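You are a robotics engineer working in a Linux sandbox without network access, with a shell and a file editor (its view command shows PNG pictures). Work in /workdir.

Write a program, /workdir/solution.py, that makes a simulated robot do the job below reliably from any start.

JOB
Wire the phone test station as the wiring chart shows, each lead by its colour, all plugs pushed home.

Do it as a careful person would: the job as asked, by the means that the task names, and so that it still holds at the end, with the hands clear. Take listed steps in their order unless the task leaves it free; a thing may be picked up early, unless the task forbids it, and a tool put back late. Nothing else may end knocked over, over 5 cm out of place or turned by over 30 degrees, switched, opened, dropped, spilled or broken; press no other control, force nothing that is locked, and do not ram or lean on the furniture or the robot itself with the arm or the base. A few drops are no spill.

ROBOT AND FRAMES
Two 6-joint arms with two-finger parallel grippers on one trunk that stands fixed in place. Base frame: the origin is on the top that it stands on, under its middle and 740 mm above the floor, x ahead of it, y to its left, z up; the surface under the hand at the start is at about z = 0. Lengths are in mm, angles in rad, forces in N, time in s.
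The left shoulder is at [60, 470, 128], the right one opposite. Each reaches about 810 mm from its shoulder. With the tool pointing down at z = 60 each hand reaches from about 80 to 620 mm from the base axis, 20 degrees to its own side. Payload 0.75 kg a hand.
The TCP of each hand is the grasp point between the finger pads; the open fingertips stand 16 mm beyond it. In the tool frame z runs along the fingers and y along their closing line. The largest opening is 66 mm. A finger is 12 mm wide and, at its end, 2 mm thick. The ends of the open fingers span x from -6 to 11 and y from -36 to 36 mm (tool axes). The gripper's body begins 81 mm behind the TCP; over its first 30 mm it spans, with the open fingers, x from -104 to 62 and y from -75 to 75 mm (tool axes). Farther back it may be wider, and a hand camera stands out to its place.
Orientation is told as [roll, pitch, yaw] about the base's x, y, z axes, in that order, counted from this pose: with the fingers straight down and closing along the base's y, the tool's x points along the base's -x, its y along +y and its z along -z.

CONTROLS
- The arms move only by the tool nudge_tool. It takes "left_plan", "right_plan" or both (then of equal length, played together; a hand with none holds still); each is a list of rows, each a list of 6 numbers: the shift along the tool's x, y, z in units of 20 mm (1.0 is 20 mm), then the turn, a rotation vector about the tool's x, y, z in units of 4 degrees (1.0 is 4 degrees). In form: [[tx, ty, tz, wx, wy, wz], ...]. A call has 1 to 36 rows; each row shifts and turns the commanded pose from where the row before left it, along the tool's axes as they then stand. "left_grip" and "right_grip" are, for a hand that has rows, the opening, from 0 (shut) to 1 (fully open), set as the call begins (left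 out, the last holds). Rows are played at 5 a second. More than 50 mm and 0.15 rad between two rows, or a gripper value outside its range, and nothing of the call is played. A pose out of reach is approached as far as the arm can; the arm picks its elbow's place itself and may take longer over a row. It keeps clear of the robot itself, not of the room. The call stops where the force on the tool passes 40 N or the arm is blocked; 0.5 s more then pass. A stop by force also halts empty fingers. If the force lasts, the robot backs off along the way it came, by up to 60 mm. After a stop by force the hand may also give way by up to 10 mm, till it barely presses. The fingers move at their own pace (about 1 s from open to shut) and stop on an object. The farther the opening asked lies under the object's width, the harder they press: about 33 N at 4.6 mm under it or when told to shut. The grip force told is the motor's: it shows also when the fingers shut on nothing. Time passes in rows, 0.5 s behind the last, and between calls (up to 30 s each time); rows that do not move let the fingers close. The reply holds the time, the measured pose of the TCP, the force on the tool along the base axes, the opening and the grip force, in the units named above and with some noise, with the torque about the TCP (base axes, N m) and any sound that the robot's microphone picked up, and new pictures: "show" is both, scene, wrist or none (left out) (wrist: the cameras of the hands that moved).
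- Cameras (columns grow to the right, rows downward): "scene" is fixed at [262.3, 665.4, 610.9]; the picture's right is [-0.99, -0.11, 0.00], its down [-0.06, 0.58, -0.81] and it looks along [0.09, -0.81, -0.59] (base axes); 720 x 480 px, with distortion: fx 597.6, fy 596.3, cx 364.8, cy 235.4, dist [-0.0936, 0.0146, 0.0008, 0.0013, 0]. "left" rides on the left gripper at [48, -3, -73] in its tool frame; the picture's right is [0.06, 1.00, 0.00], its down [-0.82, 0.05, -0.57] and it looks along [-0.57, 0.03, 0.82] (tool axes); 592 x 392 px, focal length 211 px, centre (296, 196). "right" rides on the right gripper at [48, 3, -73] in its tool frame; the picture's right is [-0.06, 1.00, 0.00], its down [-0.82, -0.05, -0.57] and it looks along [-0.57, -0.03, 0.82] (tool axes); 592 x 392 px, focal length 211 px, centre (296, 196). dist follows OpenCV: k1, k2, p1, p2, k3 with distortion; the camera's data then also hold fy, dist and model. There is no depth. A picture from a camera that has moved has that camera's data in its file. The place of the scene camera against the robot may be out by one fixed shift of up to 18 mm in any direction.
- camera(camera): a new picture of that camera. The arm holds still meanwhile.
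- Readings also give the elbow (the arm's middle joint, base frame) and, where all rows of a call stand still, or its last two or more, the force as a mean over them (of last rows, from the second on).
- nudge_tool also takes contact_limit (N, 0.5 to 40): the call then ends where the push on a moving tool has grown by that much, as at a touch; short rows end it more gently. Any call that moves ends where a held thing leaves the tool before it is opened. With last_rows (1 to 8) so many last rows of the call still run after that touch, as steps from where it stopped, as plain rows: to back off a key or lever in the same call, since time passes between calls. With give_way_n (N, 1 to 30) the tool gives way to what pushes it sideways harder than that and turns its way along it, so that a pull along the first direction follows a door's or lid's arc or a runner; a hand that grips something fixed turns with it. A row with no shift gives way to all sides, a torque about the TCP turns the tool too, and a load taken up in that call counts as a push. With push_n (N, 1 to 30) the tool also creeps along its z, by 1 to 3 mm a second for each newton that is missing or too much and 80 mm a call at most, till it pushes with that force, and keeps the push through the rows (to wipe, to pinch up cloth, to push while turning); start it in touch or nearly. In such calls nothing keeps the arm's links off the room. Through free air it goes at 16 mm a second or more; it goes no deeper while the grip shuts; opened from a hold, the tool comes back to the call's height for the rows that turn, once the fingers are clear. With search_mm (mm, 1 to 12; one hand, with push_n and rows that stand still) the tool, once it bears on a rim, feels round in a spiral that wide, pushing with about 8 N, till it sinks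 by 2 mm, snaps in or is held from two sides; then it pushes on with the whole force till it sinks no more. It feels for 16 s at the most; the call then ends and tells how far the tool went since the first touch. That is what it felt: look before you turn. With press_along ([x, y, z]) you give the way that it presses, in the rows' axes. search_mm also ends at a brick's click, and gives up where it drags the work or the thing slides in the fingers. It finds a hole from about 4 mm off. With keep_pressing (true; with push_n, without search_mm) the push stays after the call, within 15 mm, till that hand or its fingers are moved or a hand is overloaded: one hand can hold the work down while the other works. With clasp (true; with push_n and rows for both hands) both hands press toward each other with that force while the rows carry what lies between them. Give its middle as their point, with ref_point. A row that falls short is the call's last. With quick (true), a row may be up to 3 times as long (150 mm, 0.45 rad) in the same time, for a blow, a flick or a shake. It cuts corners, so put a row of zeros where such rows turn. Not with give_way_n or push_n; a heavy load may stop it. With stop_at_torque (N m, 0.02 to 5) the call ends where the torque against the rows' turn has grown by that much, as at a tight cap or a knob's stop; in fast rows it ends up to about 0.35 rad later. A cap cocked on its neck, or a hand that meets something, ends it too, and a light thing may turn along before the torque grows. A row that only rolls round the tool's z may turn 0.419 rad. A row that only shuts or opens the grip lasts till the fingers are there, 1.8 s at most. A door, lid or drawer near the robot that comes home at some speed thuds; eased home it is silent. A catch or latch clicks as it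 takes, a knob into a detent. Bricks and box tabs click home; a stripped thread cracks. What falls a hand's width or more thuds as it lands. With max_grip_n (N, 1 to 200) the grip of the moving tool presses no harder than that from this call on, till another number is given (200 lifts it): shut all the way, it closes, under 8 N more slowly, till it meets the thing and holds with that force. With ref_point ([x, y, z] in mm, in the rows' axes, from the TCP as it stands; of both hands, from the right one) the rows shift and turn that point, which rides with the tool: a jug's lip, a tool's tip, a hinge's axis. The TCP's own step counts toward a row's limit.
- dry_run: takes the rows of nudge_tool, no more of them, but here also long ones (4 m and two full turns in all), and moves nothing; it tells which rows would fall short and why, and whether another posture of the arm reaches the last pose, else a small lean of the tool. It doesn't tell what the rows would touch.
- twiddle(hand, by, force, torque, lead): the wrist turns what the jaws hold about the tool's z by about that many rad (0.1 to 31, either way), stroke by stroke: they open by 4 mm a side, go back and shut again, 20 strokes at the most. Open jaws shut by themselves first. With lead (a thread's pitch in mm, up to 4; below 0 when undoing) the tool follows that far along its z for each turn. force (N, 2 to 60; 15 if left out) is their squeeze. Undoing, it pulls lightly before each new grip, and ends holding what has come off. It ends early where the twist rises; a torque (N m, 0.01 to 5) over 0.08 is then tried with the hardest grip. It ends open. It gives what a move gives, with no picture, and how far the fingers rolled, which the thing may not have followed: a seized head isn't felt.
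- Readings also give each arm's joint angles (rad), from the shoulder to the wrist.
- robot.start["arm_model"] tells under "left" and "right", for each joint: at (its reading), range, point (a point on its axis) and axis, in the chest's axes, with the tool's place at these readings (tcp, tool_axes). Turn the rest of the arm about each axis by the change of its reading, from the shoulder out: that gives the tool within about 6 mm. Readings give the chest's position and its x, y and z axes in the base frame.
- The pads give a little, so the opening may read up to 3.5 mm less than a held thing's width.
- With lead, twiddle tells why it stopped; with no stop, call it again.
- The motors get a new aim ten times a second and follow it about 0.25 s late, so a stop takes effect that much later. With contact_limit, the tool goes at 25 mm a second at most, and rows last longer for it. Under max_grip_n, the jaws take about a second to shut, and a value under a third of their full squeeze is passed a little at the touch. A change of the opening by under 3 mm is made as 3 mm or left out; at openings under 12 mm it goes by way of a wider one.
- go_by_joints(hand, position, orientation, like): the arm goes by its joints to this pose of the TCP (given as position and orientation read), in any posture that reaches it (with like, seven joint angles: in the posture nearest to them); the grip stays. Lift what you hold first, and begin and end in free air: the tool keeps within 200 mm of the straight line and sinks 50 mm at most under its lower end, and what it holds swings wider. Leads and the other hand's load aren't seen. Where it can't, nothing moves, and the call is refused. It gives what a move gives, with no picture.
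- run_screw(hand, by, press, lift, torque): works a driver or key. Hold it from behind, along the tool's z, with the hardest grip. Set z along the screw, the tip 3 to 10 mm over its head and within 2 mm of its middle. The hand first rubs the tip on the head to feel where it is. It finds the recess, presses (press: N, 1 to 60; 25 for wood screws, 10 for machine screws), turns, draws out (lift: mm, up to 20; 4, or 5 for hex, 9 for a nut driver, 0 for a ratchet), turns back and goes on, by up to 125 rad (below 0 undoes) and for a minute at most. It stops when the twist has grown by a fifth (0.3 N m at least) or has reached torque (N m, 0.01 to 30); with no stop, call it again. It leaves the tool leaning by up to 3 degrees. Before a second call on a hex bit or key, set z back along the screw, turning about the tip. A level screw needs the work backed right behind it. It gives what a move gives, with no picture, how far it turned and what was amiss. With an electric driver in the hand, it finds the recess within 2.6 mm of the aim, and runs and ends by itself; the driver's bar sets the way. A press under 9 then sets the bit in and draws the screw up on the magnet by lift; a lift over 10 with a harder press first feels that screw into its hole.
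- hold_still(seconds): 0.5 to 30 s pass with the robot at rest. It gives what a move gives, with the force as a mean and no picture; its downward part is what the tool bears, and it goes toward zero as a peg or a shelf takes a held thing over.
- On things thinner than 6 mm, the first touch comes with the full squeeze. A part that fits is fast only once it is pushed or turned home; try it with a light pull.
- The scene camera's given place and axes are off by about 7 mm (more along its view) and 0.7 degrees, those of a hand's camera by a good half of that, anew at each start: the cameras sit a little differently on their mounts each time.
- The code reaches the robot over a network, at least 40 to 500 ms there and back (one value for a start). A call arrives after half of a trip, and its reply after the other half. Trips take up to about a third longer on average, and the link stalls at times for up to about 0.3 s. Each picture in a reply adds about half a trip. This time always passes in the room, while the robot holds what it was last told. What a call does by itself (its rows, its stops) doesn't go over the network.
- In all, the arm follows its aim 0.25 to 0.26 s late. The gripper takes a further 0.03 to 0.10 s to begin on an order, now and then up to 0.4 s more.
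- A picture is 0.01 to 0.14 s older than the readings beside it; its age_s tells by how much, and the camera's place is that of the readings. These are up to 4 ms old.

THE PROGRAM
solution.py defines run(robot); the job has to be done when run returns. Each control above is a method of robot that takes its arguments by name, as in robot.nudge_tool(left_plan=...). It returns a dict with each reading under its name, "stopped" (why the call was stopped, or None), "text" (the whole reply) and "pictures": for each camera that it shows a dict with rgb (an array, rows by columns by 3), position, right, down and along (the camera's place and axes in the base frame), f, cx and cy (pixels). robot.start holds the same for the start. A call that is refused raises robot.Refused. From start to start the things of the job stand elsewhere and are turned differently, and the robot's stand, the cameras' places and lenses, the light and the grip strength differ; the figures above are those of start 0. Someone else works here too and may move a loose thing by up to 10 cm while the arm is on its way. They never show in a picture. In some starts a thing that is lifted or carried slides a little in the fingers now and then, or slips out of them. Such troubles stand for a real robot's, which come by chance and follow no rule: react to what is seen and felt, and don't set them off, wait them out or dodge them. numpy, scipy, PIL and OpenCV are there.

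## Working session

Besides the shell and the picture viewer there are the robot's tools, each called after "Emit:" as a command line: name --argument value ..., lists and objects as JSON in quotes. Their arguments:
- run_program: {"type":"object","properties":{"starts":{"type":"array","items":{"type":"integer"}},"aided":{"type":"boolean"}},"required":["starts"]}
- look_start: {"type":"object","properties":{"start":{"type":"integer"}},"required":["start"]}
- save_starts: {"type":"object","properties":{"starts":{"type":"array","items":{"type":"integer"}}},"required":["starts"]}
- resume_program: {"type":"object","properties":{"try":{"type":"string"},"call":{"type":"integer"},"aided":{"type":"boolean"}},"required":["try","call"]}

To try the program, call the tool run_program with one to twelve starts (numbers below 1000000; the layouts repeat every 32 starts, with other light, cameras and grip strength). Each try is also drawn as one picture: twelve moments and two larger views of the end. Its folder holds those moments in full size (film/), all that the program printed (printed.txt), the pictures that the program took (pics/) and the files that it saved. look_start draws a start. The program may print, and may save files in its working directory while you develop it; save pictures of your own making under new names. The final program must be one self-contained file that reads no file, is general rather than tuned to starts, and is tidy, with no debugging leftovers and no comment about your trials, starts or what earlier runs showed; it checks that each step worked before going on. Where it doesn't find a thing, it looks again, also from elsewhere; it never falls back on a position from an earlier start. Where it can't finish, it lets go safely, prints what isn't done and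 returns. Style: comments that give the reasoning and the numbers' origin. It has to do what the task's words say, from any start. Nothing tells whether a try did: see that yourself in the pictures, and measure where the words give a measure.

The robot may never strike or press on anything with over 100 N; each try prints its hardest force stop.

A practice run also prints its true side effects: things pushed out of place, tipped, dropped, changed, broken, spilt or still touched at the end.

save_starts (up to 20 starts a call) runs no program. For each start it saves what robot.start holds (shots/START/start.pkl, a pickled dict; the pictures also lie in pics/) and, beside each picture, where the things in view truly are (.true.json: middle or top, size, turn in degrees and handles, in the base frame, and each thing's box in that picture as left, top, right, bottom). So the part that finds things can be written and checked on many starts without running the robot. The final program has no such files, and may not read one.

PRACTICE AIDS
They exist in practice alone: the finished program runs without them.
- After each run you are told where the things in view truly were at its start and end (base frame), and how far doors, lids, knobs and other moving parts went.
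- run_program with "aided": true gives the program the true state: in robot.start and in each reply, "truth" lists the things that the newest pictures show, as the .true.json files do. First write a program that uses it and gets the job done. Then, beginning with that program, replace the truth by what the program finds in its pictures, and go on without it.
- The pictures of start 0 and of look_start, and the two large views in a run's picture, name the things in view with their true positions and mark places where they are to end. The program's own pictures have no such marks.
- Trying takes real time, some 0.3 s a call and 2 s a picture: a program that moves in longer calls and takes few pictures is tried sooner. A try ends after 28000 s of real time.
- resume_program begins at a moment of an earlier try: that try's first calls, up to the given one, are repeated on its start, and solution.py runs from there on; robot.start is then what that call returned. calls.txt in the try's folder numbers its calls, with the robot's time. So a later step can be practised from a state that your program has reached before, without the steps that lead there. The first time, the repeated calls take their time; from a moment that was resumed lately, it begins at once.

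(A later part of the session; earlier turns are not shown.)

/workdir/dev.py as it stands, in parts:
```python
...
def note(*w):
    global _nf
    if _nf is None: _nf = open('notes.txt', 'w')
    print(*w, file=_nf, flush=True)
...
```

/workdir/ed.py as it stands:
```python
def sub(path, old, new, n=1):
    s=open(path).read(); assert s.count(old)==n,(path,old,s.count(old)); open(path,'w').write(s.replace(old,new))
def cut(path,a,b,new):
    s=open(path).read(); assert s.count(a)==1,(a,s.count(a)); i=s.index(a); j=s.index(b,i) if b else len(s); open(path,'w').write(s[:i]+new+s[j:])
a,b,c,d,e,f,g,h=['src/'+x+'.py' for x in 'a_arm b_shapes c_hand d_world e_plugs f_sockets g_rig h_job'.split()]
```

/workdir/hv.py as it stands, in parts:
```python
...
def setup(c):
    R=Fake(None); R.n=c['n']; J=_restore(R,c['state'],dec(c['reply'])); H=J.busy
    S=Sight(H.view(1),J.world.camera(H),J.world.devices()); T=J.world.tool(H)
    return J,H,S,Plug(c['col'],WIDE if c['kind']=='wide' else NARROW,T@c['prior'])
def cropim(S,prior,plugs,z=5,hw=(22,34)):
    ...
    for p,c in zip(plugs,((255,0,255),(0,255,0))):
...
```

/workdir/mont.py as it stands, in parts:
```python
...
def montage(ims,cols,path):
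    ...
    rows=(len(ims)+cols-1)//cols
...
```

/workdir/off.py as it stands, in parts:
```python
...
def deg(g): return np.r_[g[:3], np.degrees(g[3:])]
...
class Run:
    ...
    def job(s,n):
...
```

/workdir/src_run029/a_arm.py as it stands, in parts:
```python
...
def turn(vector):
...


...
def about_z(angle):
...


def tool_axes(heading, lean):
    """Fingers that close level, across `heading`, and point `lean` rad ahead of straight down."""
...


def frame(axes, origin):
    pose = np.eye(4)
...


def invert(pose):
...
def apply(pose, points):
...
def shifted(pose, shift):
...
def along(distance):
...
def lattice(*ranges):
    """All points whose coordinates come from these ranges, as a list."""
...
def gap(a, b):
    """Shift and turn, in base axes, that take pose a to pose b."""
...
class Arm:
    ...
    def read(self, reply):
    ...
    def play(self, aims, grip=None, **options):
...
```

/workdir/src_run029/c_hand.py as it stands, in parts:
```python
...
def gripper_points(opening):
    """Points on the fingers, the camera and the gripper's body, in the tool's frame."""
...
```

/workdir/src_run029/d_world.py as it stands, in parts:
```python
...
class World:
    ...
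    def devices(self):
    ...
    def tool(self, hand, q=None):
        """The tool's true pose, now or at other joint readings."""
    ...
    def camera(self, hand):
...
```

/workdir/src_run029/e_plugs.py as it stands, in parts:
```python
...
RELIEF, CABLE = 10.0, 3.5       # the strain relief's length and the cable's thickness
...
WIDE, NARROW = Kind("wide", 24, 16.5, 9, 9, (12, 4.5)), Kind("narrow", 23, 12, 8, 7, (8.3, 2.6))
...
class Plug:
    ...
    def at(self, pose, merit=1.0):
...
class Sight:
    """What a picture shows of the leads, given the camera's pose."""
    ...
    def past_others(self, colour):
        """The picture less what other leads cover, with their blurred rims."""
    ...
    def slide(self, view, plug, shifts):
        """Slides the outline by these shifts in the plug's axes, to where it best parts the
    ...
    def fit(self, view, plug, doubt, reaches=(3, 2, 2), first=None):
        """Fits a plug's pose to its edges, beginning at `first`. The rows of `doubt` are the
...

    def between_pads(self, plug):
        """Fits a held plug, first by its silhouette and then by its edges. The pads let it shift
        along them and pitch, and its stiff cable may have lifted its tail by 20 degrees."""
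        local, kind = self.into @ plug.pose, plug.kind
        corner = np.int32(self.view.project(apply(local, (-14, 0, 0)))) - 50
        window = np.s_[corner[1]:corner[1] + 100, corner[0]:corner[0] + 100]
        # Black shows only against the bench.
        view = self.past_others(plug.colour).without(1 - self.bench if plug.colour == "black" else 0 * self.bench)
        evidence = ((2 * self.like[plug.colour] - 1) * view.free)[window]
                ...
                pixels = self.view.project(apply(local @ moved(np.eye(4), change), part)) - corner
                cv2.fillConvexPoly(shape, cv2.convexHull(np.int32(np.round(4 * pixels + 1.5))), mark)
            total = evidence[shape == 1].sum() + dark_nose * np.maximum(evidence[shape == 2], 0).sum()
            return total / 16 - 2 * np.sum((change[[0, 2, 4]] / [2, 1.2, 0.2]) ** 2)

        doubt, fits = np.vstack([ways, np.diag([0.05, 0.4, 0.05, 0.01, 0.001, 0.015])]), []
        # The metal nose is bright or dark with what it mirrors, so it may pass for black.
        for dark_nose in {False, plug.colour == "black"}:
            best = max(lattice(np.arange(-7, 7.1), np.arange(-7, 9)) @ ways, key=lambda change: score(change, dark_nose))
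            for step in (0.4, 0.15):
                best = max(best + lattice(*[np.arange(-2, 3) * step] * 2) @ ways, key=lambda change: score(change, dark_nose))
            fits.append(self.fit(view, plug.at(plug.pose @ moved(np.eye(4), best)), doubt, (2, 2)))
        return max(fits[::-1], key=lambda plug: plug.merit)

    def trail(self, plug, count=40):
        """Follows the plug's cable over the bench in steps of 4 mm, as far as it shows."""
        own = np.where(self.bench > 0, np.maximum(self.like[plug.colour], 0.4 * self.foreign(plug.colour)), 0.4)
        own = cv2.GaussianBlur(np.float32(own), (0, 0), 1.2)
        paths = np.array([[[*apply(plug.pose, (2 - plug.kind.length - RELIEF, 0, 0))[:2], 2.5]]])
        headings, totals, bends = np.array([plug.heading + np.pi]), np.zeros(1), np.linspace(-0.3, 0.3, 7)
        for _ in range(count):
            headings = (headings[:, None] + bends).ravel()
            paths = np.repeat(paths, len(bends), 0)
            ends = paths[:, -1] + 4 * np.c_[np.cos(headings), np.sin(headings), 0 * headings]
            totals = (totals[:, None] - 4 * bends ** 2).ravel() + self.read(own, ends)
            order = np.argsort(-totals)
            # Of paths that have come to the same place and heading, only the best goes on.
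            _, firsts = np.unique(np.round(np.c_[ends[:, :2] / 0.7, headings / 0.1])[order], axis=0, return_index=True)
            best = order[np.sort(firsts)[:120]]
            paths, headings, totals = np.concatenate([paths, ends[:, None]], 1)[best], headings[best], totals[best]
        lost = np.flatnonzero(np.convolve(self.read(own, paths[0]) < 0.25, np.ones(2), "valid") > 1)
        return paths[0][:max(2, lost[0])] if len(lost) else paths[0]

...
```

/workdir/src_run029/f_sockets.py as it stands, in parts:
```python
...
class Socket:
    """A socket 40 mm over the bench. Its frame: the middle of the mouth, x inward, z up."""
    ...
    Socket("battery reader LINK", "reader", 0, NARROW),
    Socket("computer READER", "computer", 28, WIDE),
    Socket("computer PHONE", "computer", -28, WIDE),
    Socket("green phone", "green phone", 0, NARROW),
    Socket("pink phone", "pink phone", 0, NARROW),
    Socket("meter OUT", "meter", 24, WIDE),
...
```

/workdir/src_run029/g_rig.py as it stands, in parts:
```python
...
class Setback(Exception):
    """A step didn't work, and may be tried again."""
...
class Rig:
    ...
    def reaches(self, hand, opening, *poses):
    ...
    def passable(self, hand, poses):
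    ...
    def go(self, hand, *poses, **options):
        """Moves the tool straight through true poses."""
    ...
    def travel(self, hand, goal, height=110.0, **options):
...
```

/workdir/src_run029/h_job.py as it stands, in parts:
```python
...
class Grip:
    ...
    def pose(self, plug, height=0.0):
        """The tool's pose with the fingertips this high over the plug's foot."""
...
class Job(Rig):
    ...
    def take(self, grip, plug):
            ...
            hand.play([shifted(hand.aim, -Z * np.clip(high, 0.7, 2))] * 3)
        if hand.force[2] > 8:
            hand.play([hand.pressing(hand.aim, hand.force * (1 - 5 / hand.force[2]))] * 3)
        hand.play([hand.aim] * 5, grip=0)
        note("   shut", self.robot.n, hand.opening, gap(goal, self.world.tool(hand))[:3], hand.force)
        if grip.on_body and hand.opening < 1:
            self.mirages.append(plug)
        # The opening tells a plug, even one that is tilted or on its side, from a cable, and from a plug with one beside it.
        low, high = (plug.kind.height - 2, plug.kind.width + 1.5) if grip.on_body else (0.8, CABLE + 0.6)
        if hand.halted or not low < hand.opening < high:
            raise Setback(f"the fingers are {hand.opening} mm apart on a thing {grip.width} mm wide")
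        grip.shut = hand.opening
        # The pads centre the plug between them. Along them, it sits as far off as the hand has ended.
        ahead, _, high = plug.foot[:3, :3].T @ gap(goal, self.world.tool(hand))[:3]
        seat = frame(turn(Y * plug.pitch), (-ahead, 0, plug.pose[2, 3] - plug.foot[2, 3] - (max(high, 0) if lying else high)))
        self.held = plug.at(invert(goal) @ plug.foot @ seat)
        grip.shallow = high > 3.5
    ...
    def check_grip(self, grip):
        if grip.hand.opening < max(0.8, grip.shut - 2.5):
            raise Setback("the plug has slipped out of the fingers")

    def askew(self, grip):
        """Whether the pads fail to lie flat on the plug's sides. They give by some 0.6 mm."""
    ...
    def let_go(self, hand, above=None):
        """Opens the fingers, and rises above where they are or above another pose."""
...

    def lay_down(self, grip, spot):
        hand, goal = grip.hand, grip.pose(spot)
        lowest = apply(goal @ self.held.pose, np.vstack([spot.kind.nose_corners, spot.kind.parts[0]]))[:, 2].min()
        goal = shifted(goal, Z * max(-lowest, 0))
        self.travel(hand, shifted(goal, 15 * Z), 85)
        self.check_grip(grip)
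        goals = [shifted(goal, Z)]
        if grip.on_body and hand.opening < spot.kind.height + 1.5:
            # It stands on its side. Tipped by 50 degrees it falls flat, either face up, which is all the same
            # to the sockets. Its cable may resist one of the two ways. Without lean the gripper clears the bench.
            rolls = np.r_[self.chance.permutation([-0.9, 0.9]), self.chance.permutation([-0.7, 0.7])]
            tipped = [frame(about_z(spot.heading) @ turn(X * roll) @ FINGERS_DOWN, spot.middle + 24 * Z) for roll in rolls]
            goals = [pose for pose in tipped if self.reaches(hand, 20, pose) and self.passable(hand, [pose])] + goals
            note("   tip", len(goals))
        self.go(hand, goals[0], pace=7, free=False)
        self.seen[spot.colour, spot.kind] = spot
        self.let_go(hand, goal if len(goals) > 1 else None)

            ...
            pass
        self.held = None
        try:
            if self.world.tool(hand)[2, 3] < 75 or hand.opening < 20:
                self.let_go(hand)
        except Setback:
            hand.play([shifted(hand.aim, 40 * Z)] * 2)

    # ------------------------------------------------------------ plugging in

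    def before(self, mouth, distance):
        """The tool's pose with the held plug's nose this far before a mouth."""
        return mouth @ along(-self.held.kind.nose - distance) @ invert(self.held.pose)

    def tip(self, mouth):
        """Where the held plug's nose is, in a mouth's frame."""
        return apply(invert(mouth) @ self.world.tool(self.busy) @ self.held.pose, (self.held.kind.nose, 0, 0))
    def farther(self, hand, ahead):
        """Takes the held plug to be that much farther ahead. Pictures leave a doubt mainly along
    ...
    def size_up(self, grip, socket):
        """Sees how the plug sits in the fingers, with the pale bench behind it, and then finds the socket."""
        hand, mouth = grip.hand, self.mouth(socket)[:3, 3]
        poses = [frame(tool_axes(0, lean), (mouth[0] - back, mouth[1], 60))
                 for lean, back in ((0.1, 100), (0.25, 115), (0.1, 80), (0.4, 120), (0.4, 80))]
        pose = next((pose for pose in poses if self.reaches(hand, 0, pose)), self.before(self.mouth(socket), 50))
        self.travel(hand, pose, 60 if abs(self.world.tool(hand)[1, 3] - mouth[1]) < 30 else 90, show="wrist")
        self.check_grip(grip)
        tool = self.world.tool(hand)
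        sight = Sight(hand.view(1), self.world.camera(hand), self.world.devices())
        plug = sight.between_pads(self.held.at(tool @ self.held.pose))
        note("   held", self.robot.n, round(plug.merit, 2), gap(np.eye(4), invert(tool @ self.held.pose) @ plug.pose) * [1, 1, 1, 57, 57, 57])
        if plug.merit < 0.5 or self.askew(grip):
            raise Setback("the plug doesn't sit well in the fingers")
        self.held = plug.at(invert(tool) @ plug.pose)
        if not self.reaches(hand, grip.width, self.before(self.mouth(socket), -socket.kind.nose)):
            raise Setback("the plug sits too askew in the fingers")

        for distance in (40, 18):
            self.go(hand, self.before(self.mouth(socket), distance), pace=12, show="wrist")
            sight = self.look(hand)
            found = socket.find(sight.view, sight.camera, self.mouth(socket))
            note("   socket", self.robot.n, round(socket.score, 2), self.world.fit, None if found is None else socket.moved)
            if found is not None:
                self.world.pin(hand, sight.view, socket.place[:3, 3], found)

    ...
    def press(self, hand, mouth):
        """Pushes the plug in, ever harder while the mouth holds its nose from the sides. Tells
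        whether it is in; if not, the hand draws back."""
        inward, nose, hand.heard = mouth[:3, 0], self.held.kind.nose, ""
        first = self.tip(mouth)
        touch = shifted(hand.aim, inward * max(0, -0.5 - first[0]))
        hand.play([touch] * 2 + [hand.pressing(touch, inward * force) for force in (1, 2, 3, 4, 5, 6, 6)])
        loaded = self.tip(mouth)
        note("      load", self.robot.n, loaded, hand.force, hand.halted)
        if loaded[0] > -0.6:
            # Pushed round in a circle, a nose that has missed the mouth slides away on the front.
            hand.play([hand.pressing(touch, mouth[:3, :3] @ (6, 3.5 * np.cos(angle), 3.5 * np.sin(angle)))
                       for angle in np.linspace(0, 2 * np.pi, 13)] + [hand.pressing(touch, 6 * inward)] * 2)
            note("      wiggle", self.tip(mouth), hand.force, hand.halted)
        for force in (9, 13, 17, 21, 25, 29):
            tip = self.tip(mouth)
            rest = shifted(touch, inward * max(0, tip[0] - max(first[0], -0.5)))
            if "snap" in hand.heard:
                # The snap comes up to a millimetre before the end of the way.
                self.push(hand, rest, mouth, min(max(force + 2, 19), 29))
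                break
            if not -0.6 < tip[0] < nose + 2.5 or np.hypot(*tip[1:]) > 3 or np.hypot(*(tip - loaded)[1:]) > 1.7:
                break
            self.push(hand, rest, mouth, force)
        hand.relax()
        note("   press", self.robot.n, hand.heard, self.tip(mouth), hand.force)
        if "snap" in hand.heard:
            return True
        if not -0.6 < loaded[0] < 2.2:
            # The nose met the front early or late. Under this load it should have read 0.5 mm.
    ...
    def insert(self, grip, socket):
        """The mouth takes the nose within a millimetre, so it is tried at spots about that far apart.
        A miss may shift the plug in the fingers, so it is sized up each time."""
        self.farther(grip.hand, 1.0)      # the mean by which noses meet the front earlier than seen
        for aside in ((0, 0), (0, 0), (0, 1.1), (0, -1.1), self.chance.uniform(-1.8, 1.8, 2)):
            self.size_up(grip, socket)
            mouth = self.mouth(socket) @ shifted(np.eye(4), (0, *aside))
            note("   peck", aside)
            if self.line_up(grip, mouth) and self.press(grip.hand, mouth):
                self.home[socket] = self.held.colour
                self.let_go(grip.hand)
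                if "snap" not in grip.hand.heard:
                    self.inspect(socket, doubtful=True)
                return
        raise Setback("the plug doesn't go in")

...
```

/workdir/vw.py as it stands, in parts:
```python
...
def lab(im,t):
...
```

```bash
cd /workdir && cat > ro.py <<'E'
import sys,re,glob
from off import *
# askew grips: roll fits on the picture after the lift
cases=[]
for run in map(int,sys.argv[1:]):
  for d in sorted(glob.glob(f'runs/{run:03d}_start*')):
    s=int(d.split('start')[1]); T=open(d+'/notes.txt').read().split('\n'); R=None
    for i,l in enumerate(T):
        if l.startswith('   free'):
            n=int(l.split()[1]); sh=[x for x in T[:i] if x.startswith('   shut')][-1]; w=float(sh.split()[2])
            if abs(w-15.9)<.7 or abs(w-11.4)<.7: continue
            R=R or Run(run,s); J=R.job(n)
            if J.held is None: continue
            cases.append((run,s,n,w,J))
ims=[]
from hv import cropim
for run,s,n,w,J in cases:
    H=J.busy; S=Sight(H.view(1),J.world.camera(H),J.world.devices()); P=J.held.at(J.world.tool(H)@J.held.pose); k=P.kind
    view=S.past_others(P.colour)
    out=[]
    for roll in np.radians(np.arange(-75,91,15)):
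        Q=P.at(P.pose@along(-10)@frame(turn(X*roll),(0,0,0))@along(10))
        Q=S.slide(view,Q,lattice(np.arange(-4,4.1,1),[0],np.arange(-3,3.1,1))@turn(X*-roll).T)
        sc=Q.merit
        F=S.fit(view,Q,np.diag([1,.3,1,.05,.15,.03]),(2,2))
        out.append((round(np.degrees(roll)),sc,F.merit,F))
    b=max(out,key=lambda o:o[1]+o[2])
    print(run,s,n,P.colour,k.name,w,'best',b[0],' '.join(f'{o[1]+o[2]:.2f}' for o in out))
    ims.append(lab(cropim(S,P,[b[3]]),f'{s}:{n} {w} {b[0]}'))
montage(ims[:21],7,'view/a.png')
E
python3 ro.py 027 028 029
```

```text
27 12 227 black narrow 8.0 best 0 0.56 0.17 0.62 0.12 0.79 1.01 0.61 0.09 0.11 0.16 0.85 0.98
27 12 240 black narrow 8.0 best 90 0.70 0.16 0.30 0.13 0.62 0.92 0.78 0.08 0.28 0.18 0.85 1.03
27 12 255 black narrow 8.0 best 90 1.01 0.45 0.34 0.34 0.63 0.79 0.69 0.28 0.58 0.54 1.09 1.27
27 12 301 black wide 16.8 best 0 0.25 0.41 0.67 0.64 0.75 1.36 1.07 0.66 0.53 0.33 0.26 0.25
28 24 107 red wide 16.9 best 15 0.22 0.50 0.81 0.84 1.06 0.97 1.08 0.80 0.72 0.35 0.14 0.18
28 24 121 red wide 17.2 best 15 0.24 0.49 0.79 0.92 0.92 1.14 1.25 0.74 0.67 0.42 0.17 0.16
28 44 168 black narrow 12.8 best 15 0.42 0.62 0.87 0.89 1.05 0.99 1.47 1.37 0.99 0.72 0.60 0.40
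28 44 183 black narrow 6.8 best 90 0.41 0.83 0.68 0.56 0.61 0.80 0.58 0.42 0.51 0.72 0.78 1.01
28 44 228 black wide 17.6 best -30 0.45 0.59 1.02 1.54 1.40 0.84 0.93 0.82 0.70 0.46 0.26 0.33
28 44 299 black wide 17.6 best -30 0.63 0.70 1.24 1.34 1.02 0.66 0.48 0.59 0.53 0.64 0.38 0.48
28 44 328 black wide 17.8 best -30 0.47 0.49 0.68 1.02 0.84 0.63 0.59 0.44 0.24 0.37 0.26 0.28
28 44 343 black wide 17.5 best -45 0.53 0.78 1.38 1.19 0.90 0.75 0.66 0.66 0.58 0.54 0.34 0.38
29 36 280 black wide 8.0 best 90 0.63 0.24 0.20 0.29 0.34 0.28 0.23 0.32 0.26 0.63 0.11 0.95
29 36 297 black wide 8.0 best -75 0.78 0.73 0.54 0.33 0.26 0.37 0.24 0.23 0.32 0.36 0.51 0.61
29 36 312 black wide 8.0 best -75 0.97 0.70 0.50 0.31 0.31 0.42 0.16 0.31 0.37 0.33 0.30 0.66
29 36 428 black wide 8.0 best 90 0.60 0.75 0.59 0.49 0.45 0.57 0.57 0.43 0.42 0.51 0.65 0.93
29 36 442 black wide 8.0 best 75 0.37 0.24 0.47 0.42 0.46 0.28 0.21 0.50 0.26 0.28 0.67 0.17
29 36 462 black wide 8.0 best 90 0.92 0.63 0.55 0.50 0.57 0.67 0.50 0.40 0.63 0.55 0.65 1.14
29 36 477 black wide 8.0 best 90 0.90 0.74 0.52 0.43 0.61 0.69 0.56 0.41 0.47 0.52 0.69 1.14
29 36 500 black wide 8.0 best 90 1.00 0.74 0.55 0.55 0.56 0.55 0.54 0.47 0.57 0.70 0.88 1.31
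29 36 523 black wide 8.0 best 90 0.48 0.38 0.37 0.36 0.56 0.44 0.41 0.38 0.27 0.46 0.56 0.60
29 56 448 black wide 7.8 best 0 0.18 0.45 0.58 0.44 0.37 0.79 0.52 0.40 0.56 0.44 0.16 0.73
29 56 464 black wide 7.8 best 45 0.17 0.28 0.33 0.43 0.40 0.42 0.55 0.34 0.70 0.41 0.21 0.17
29 86 557 yellow narrow 6.8 best 90 0.85 0.68 0.55 0.52 0.70 0.86 0.71 0.60 0.40 0.56 0.54 1.06
29 86 570 yellow narrow 12.9 best 45 0.65 0.35 0.17 0.50 0.56 1.05 0.79 0.85 1.25 0.99 0.62 0.60
29 86 584 yellow narrow 12.9 best 45 0.53 0.49 0.67 0.57 0.84 0.70 0.70 0.92 1.39 1.32 0.65 0.59
29 86 598 yellow narrow 12.9 best 45 0.48 0.61 0.76 0.53 0.79 0.64 0.74 1.10 1.34 1.26 0.56 0.54
```

View /workdir/view/a.png

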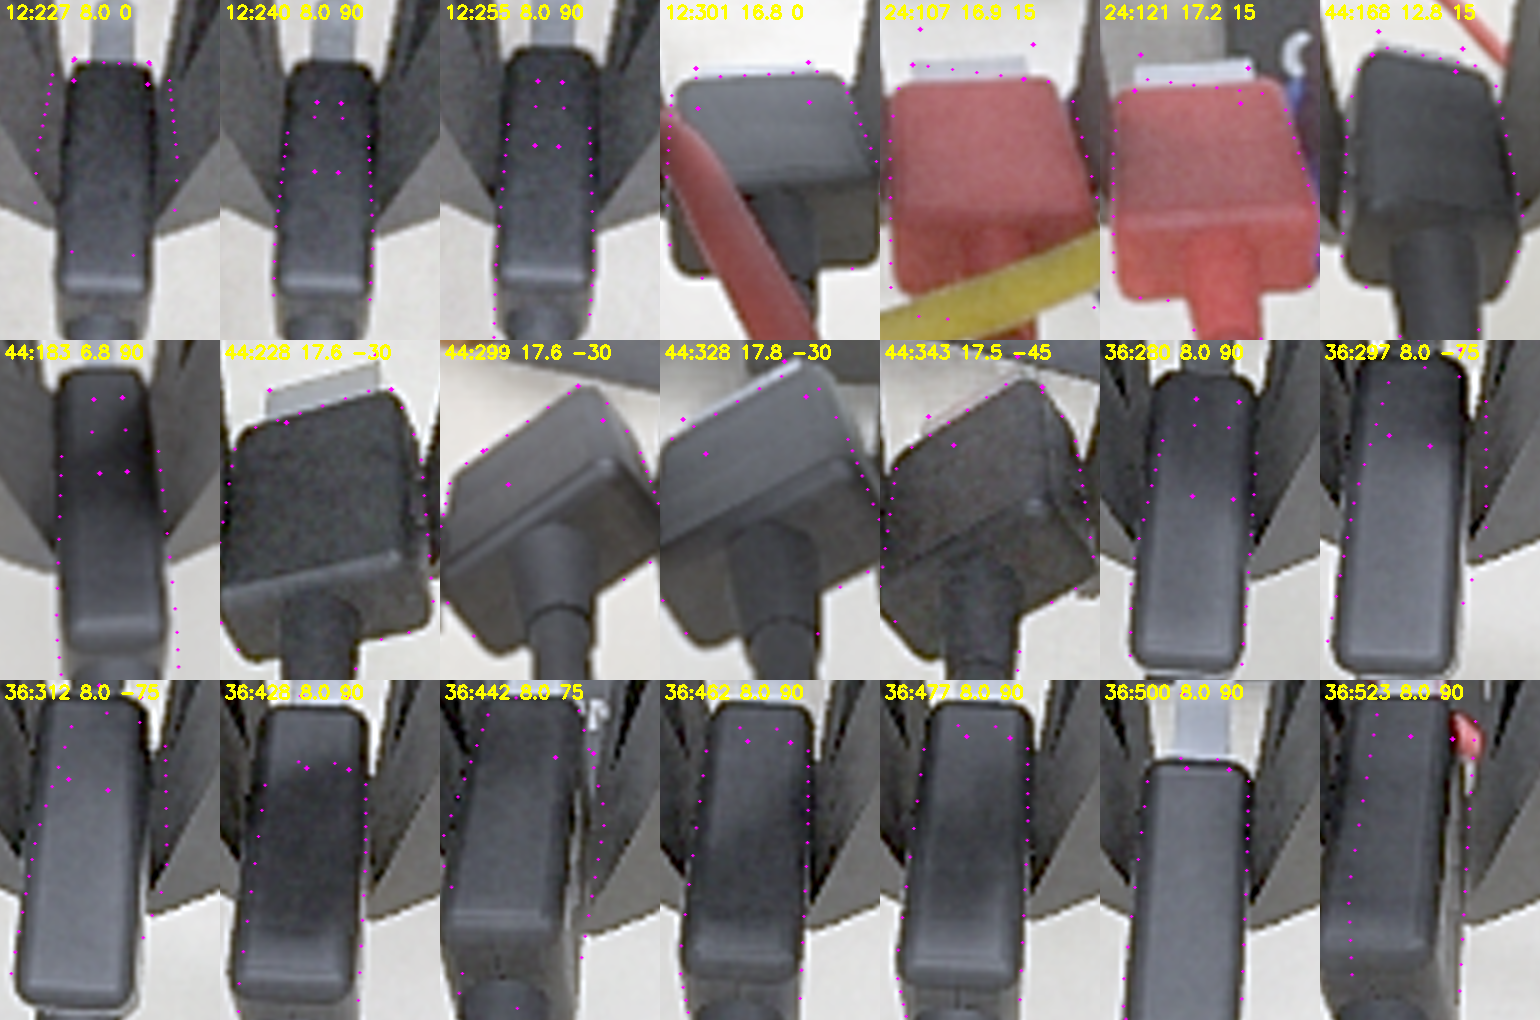

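```bash
cd /workdir && python3 hb.py 027 028 029 && cat > t9.py <<'E'
from hv import *
import inspect,textwrap
src=open('src/e_plugs.py').read()
i=src.index('    def between_pads'); j=src.index('    def trail')
new=textwrap.dedent(src[i:j]).replace('np.arange(-7, 9)','np.arange(-12, 9)').replace('def between_pads','def bp2')
exec(new)
ims=[]
from multiprocessing import Pool
def one(c):
    J,H,S,P=setup(c); A=S.between_pads(P); B=bp2(S,P)
    ga,gb=[deg(gap(np.eye(4),invert(P.pose)@F.pose)) for F in (A,B)]
    if abs(ga[4]-gb[4])>1 or abs(ga[4])>14: return (c['run'],c['s'],c['n'],c['col'],c['kind'],c['first'],c['ok'],ga[[0,2,4]],round(A.merit,2),gb[[0,2,4]],round(B.merit,2)),lab(cropim(S,P,[A,B]),f"{c['s']}:{c['n']} {ga[4]:.0f} {gb[4]:.0f}")
with Pool(8) as p:
    for r in p.map(one,cases):
        if r: print(*r[0]); ims.append(r[1])
montage(ims[:21],7,'view/a.png')
E
python3 t9.py
```

```text
black wide 31 ok 21 pitch [-24.  -2.  -0.   0.   4.] x [-1.3 -0.3  0.3  0.9  1.8] z [-0.4 -0.1  0.1  0.4  2.3]
black narrow 30 ok 29 pitch [-8. -3. -1.  1.  3.] x [-0.5 -0.1  0.4  0.9  1.6] z [-0.3 -0.1  0.2  0.5  0.9]
yellow wide 28 ok 25 pitch [-4. -1. -0.  3.  8.] x [-1.1 -0.3  0.2  0.8  1.3] z [-0.7 -0.2  0.1  0.3  0.7]
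yellow narrow 27 ok 24 pitch [-11.  -5.  -0.   0.   4.] x [-0.4  0.1  0.6  1.5  2.3] z [-0.4  0.   0.3  0.9  1.5]
red wide 31 ok 30 pitch [-3. -2.  0.  3.  4.] x [-0.4 -0.2  0.4  0.9  1.6] z [-0.3 -0.2  0.1  0.5  0.8]
red narrow 31 ok 23 pitch [-21.  -1.   1.   8.  18.] x [-0.8 -0.2  0.3  1.9  5. ] z [-1.4 -0.4  0.   0.8  2.2]
blue wide 29 ok 25 pitch [-17.  -1.   2.   5.   8.] x [-8.8 -0.3  0.5  1.5  2.3] z [-2.3 -0.3  0.   0.5  0.5]
blue narrow 28 ok 27 pitch [-5. -4. -0.  2.  5.] x [-0.4 -0.1  0.7  1.5  1.9] z [-0.3 -0.1  0.3  0.7  1.1]
27 12 438 red narrow True False [  0.3    1.71 -21.27] 0.52 [  0.3    1.71 -21.27] 0.52
27 12 450 red narrow False True [-0.36 -1.95 25.86] 0.67 [-0.36 -1.95 25.86] 0.67
27 17 283 red narrow True False [  1.55   2.22 -21.26] 1.0 [  1.55   2.22 -21.26] 1.0
28 24 324 red narrow True True [-0.02 -1.37 18.33] 1.0 [-0.02 -1.37 18.33] 1.0
29 36 196 black wide True False [  1.83   2.28 -24.08] 0.8 [  1.83   2.28 -24.08] 0.8
29 36 210 black wide False False [-0.54 -1.23 17.41] 0.71 [-0.54 -1.23 17.41] 0.71
29 56 79 blue wide True False [ -8.76  -2.27 -17.01] 0.85 [ -8.76  -2.27 -17.01] 0.85
```

View /workdir/view/a.png

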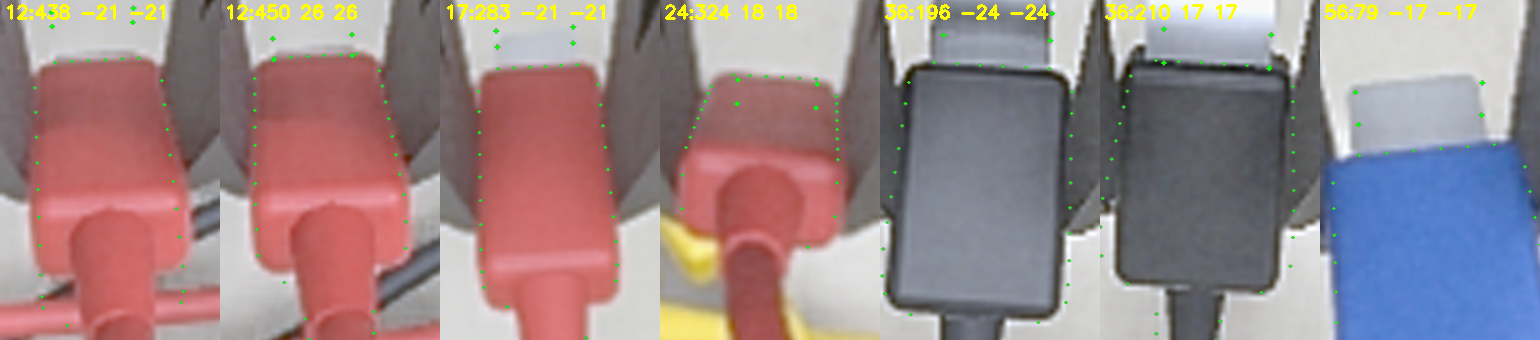

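```bash
cd /workdir && awk '/^186 black/,/^238 black/' runs/029_start36/notes.txt | cut -c1-170 | grep -v saw; python3 tr.py 029 36 180 240 | cut -c1-200 | head
```

```text
186 black computer PHONE [254.  19.] 20 merit 0.95 crossed 0 ('left', 0.5) 
   pull 6
   hover 187 0.9 [ 0.1 -0.1  0.  -0.4  2.2  0.1] (146, 172)
   close 190 0.68 [-0.  -0.   0.1 -0.2  1.5  0.1]
   down [ 0.1  0.3 -0.2] [0.5 0.9 1.4]
   down [ 0.1  0.3 -0.6] [-1.   0.2  3.2]
   shut 194 16.0 [ 0.3 -0.1 -0.6] [-0.1 -0.3  3.8]
   free 195 261 0.0
   held 196 0.8 [  1.8   0.    2.3   0.  -24.   -0.1]
   socket 197 0.71 (24, 26) [0.2 0.1]
   socket 198 0.77 (30, 35) [-0.2 -0.1]
   peck (0, 0)
      nose [-4.1 -0.2 -0.9] [-1.6  2.4  0.7]
      nose [-3.9 -0.9  0.5] [-1.4  1.7 -0.2]
      nose [-3.   0.5  0.9] [-1.6  1.2 -0.1]
      nose [-2.4 -0.6 -1.6] [-1.1  3.  -0.4]
      nose [-3.3 -0.   0.3] [-0.5  1.8 -1.7]
      load 204 [1.2 0.9 0.7] [-8.4  3.4 -0.3] None
      wiggle [1.6 1.4 0.3] [-8.2  2.5 -0.9] None
      push 9 [ 2.   1.4 -0.6] [-9.7  2.2 -0.2]  None
      push 13 [ 4.8  2.3 -1.9] [-13.9   2.8  -2.7]  None
   press 208  [ 4.8  2.3 -2. ] [-1.2 -0.1 -0.1]
   held 210 0.71 [-0.5 -0.1 -1.2  0.1 17.3 -0. ]
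   socket 211 0.77 (36, 44) [-0.4  0.1]
   socket 212 0.41 (40, 48) None
   peck (0, 0)
      nose [-4.2 -1.  -0.6] [-1.5  1.2  1.8]
      nose [-2.9  0.2 -0.2] [-2.   0.8  0.9]
      load 215 [7.8 3.5 0.6] [-5.5  1.9  1.1] None
      wiggle [7.8 3.3 0.3] [-4.4  1.2  0.7] None
   press 217  [8.  2.4 0.5] [-0.7  0.1 -0.2]
   held 219 0.71 [ 0.1 -0.  -0.2  0.1  3.3 -0. ]
   socket 220 0.76 (31, 39) [-0.2  0.1]
   socket 221 0.42 (50, 57) None
   peck (0, 1.1)
      nose [-3.8 -0.8 -1.4] [-2.2  0.6  0.6]
      nose [-2.5 -0.2  0.3] [-1.4  1.6  1. ]
      load 224 [4.2 2.2 0.9] [-7.5  2.2  0.6] None
      wiggle [4.2 1.4 0.3] [-5.8 -0.2  0.6] None
      push 9 [4.3 1.5 0. ] [-13.1   4.1   1.9]  None
      push 13 [ 4.4  1.5 -0.1] [-16.5   3.1   1.6]  None
      push 17 [ 5.1  1.7 -0.6] [-19.6   3.5   0.7]  None
      push 21 [ 6.7  1.6 -0.7] [-19.8   1.8  -0.9]  None
      push 25 [10.3  1.7 -0.4] [-25.4   1.9  -0.5]  None
      push 29 [11.7  1.9 -1.2] [-0.3  0.1  0.7]  stopped in row 4 (left hand): the arm was blocked (hand on s
   press 232  [12.1  2.  -0.6] [-0.7 -0.5  2.1]
   held 234 0.69 [-5.  -0.1 -2.6  0.1 12.3  0.2]
SETBACK 234 the plug sits too askew in the fingers
   look 238 left [236. 145.] (67, 90)
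238 black computer PHONE [243. 138.] -17 merit 0.56 crossed 0 ('left', 0.5) 
Kw 235:(246,144,12;0)
Kn
Yw
Yn
Bw
Bn
Rw
Rn
```

```bash
cd /workdir && cat > e2.py <<'E'
from ed import *
# 1 press
sub(h,'''        loaded = self.tip(mouth)
        note("      load"''','''        loaded = entry = self.tip(mouth)
        note("      load"''')
sub(h,'''            note("      wiggle", self.tip(mouth), hand.force, hand.halted)
''','''            note("      wiggle", self.tip(mouth), hand.force, hand.halted)
            entry = min(loaded, self.tip(mouth), key=lambda tip: np.hypot(*tip[1:]))
''')
sub(h,'np.hypot(*(tip - loaded)[1:]) > 1.7','np.hypot(*(tip - entry)[1:]) > 1.7')
sub(h,'''        self.farther(grip.hand, 1.0)      # the mean by which noses meet the front earlier than seen
''','''        self.farther(grip.hand, 0.6 if socket.kind is WIDE else 1.2)    # noses meet the front that much earlier than seen
''')
sub(f,'''    Socket("computer READER", "computer", 28, WIDE),
    Socket("computer PHONE", "computer", -28, WIDE),
    Socket("green phone", "green phone", 0, NARROW),
    Socket("pink phone", "pink phone", 0, NARROW),''','''    Socket("computer READER", "computer", 28, WIDE, -0.4),
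    Socket("computer PHONE", "computer", -28, WIDE, -0.4),
    Socket("green phone", "green phone", 0, NARROW, -0.6),
    Socket("pink phone", "pink phone", 0, NARROW, -0.6),''')
# 2 pitch
sub(h,'''        if plug.merit < 0.5 or self.askew(grip):
            raise Setback("the plug doesn't sit well in the fingers")
        self.held = plug.at(invert(tool) @ plug.pose)
''','''        # Once a plug has swung by over 15 degrees between the pads, its fit can't be trusted.
        if plug.merit < 0.5 or self.askew(grip) or abs(gap(self.held.pose, invert(tool) @ plug.pose)[4]) > 0.26:
            raise Setback("the plug doesn't sit well in the fingers")
        self.held = plug.at(invert(tool) @ plug.pose)
''')
# 3, 4 laying down
cut(h,'    def lay_down(self, grip, spot):','    # ------------------------------------------------------------ plugging in','''    def resting(self, tool, height):
        """This pose of the tool, moved up or down till the held plug or an opened finger is that high over the bench."""
        kind = self.held.kind
        points = np.vstack([apply(self.held.pose, np.vstack([kind.nose_corners, *kind.parts])),
                            gripper_points(self.busy.opening + 12)])
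        return shifted(tool, Z * (height - apply(tool, points)[:, 2].min()))

    def rolls_to_flat(self, grip):
        """Turns about its length, best first, after which a plug that isn't held by its sides will lie flat."""
        hand = grip.hand
        if hand.opening < self.held.kind.height + 1.5:
            # It stands on its side. Tipped by 50 degrees it falls flat, either face up, which is all the same
            # to the sockets. Its cable may resist one of the two ways.
            return np.r_[self.chance.permutation([-0.9, 0.9]), self.chance.permutation([-0.7, 0.7])]
        # The twist in its cable keeps it tilted. It is turned back a little beyond flat, as the twist is springy.
        sight = Sight(self.view(hand), self.world.camera(hand), {})
        roll = sight.tilt(self.held.at(self.world.tool(hand) @ self.held.pose))
        note("   tilt", self.robot.n, round(np.degrees(roll)))
        return np.clip(-roll * np.array([1.4, 1.0, 0.6]), -0.9, 0.9)

    def lay_down(self, grip, spot):
        hand, level = grip.hand, self.resting(grip.pose(spot), 1)
        self.travel(hand, shifted(level, 15 * Z), 85)
        self.check_grip(grip)
        goals = [level]
        if grip.on_body and self.askew(grip):
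            # With less lean the rolled gripper clears the bench.
            rolled = [self.resting(frame(about_z(spot.heading) @ turn(X * roll) @ tool_axes(0, lean), level[:3, 3]), 4)
                      for roll in self.rolls_to_flat(grip) for lean in (grip.lean, min(grip.lean, 0))]
            goals = [pose for pose in rolled if self.reaches(hand, 20, pose) and self.passable(hand, [pose])] + goals
            note("   tip", len(goals))
        self.go(hand, goals[0], pace=7, free=False)
        self.seen[spot.colour, spot.kind] = spot
        self.let_go(hand, level if len(goals) > 1 else None)

    def recover(self):
        """Lays down what is held, a little way from the station, and lifts the open hand. A plug that
        has swung in the fingers mustn't be set on its tail, as the cable would keep the kink."""
        hand = self.busy
        try:
            if self.held and hand.opening > 0.2:
                here = self.world.tool(hand)
                here = shifted(here, -X * np.clip((here @ self.held.pose)[0, 3] + 55 - self.world.state[0], 0, 55))
                self.go(hand, here, self.resting(here, 7), pace=12, free=False)
        except Setback:
            pass
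        self.held = None
        try:
            if self.world.tool(hand)[2, 3] < 75 or hand.opening < 20:
                self.let_go(hand)
        except Setback:
            hand.play([shifted(hand.aim, 40 * Z)] * 2)

''')
sub(e,'''    def trail(self, plug, count=40):''','''    def tilt(self, plug):
        """By how much a plug that is held by two corners is rolled about its length."""
        view, shifts = self.past_others(plug.colour), lattice(np.arange(-4, 4.1), [0], np.arange(-3, 3.1))

        def merit(roll):
            slid = self.slide(view, plug.at(plug.pose @ frame(turn(X * roll), (0, 0, 0))), shifts @ turn(X * roll))
            return slid.merit + self.fit(view, slid, np.diag([1, 0.3, 1, 0.05, 0.15, 0.03]), (2, 2)).merit

        return max(np.radians(np.arange(-45, 46, 15)), key=merit)

    def trail(self, plug, count=40):''')
# 7 cable grips
sub(h,'else (0.8, CABLE + 0.6)','else (0.1, CABLE + 0.6)')
sub(h,'grip.hand.opening < max(0.8, grip.shut - 2.5)','grip.on_body and grip.hand.opening < grip.shut - 2.5')
E
python3 e2.py; grep -n "shut" runs/02[6-9]_*/notes.txt | awk '$4<3.6{print $1,$3,$4}' | tr '\n' ';' | cut -c1-1800
```

```text
runs/027_start22/notes.txt:89: 88 0.0;runs/027_start22/notes.txt:115: 108 0.0;runs/027_start22/notes.txt:133: 122 0.0;runs/027_start22/notes.txt:376: 341 0.0;runs/027_start22/notes.txt:388: 353 0.0;runs/027_start22/notes.txt:418: 375 0.0;runs/027_start22/notes.txt:449: 403 2.4;runs/028_start27/notes.txt:266: 252 2.9;runs/028_start27/notes.txt:277: 263 2.3;runs/028_start29/notes.txt:255: 242 1.9;runs/028_start43/notes.txt:73: 75 1.7;runs/028_start57/notes.txt:240: 239 1.6;runs/029_start36/notes.txt:268: 257 2.2;runs/029_start55/notes.txt:201: 196 0.2;runs/029_start55/notes.txt:212: 208 0.1;runs/029_start55/notes.txt:224: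 219 0.4;runs/029_start55/notes.txt:235: 229 0.7;runs/029_start55/notes.txt:247: 240 1.2;runs/029_start55/notes.txt:274: 272 3.4;runs/029_start56/notes.txt:266: 258 0.0;runs/029_start56/notes.txt:328: 317 3.4;runs/029_start56/notes.txt:420: 417 2.2;
```

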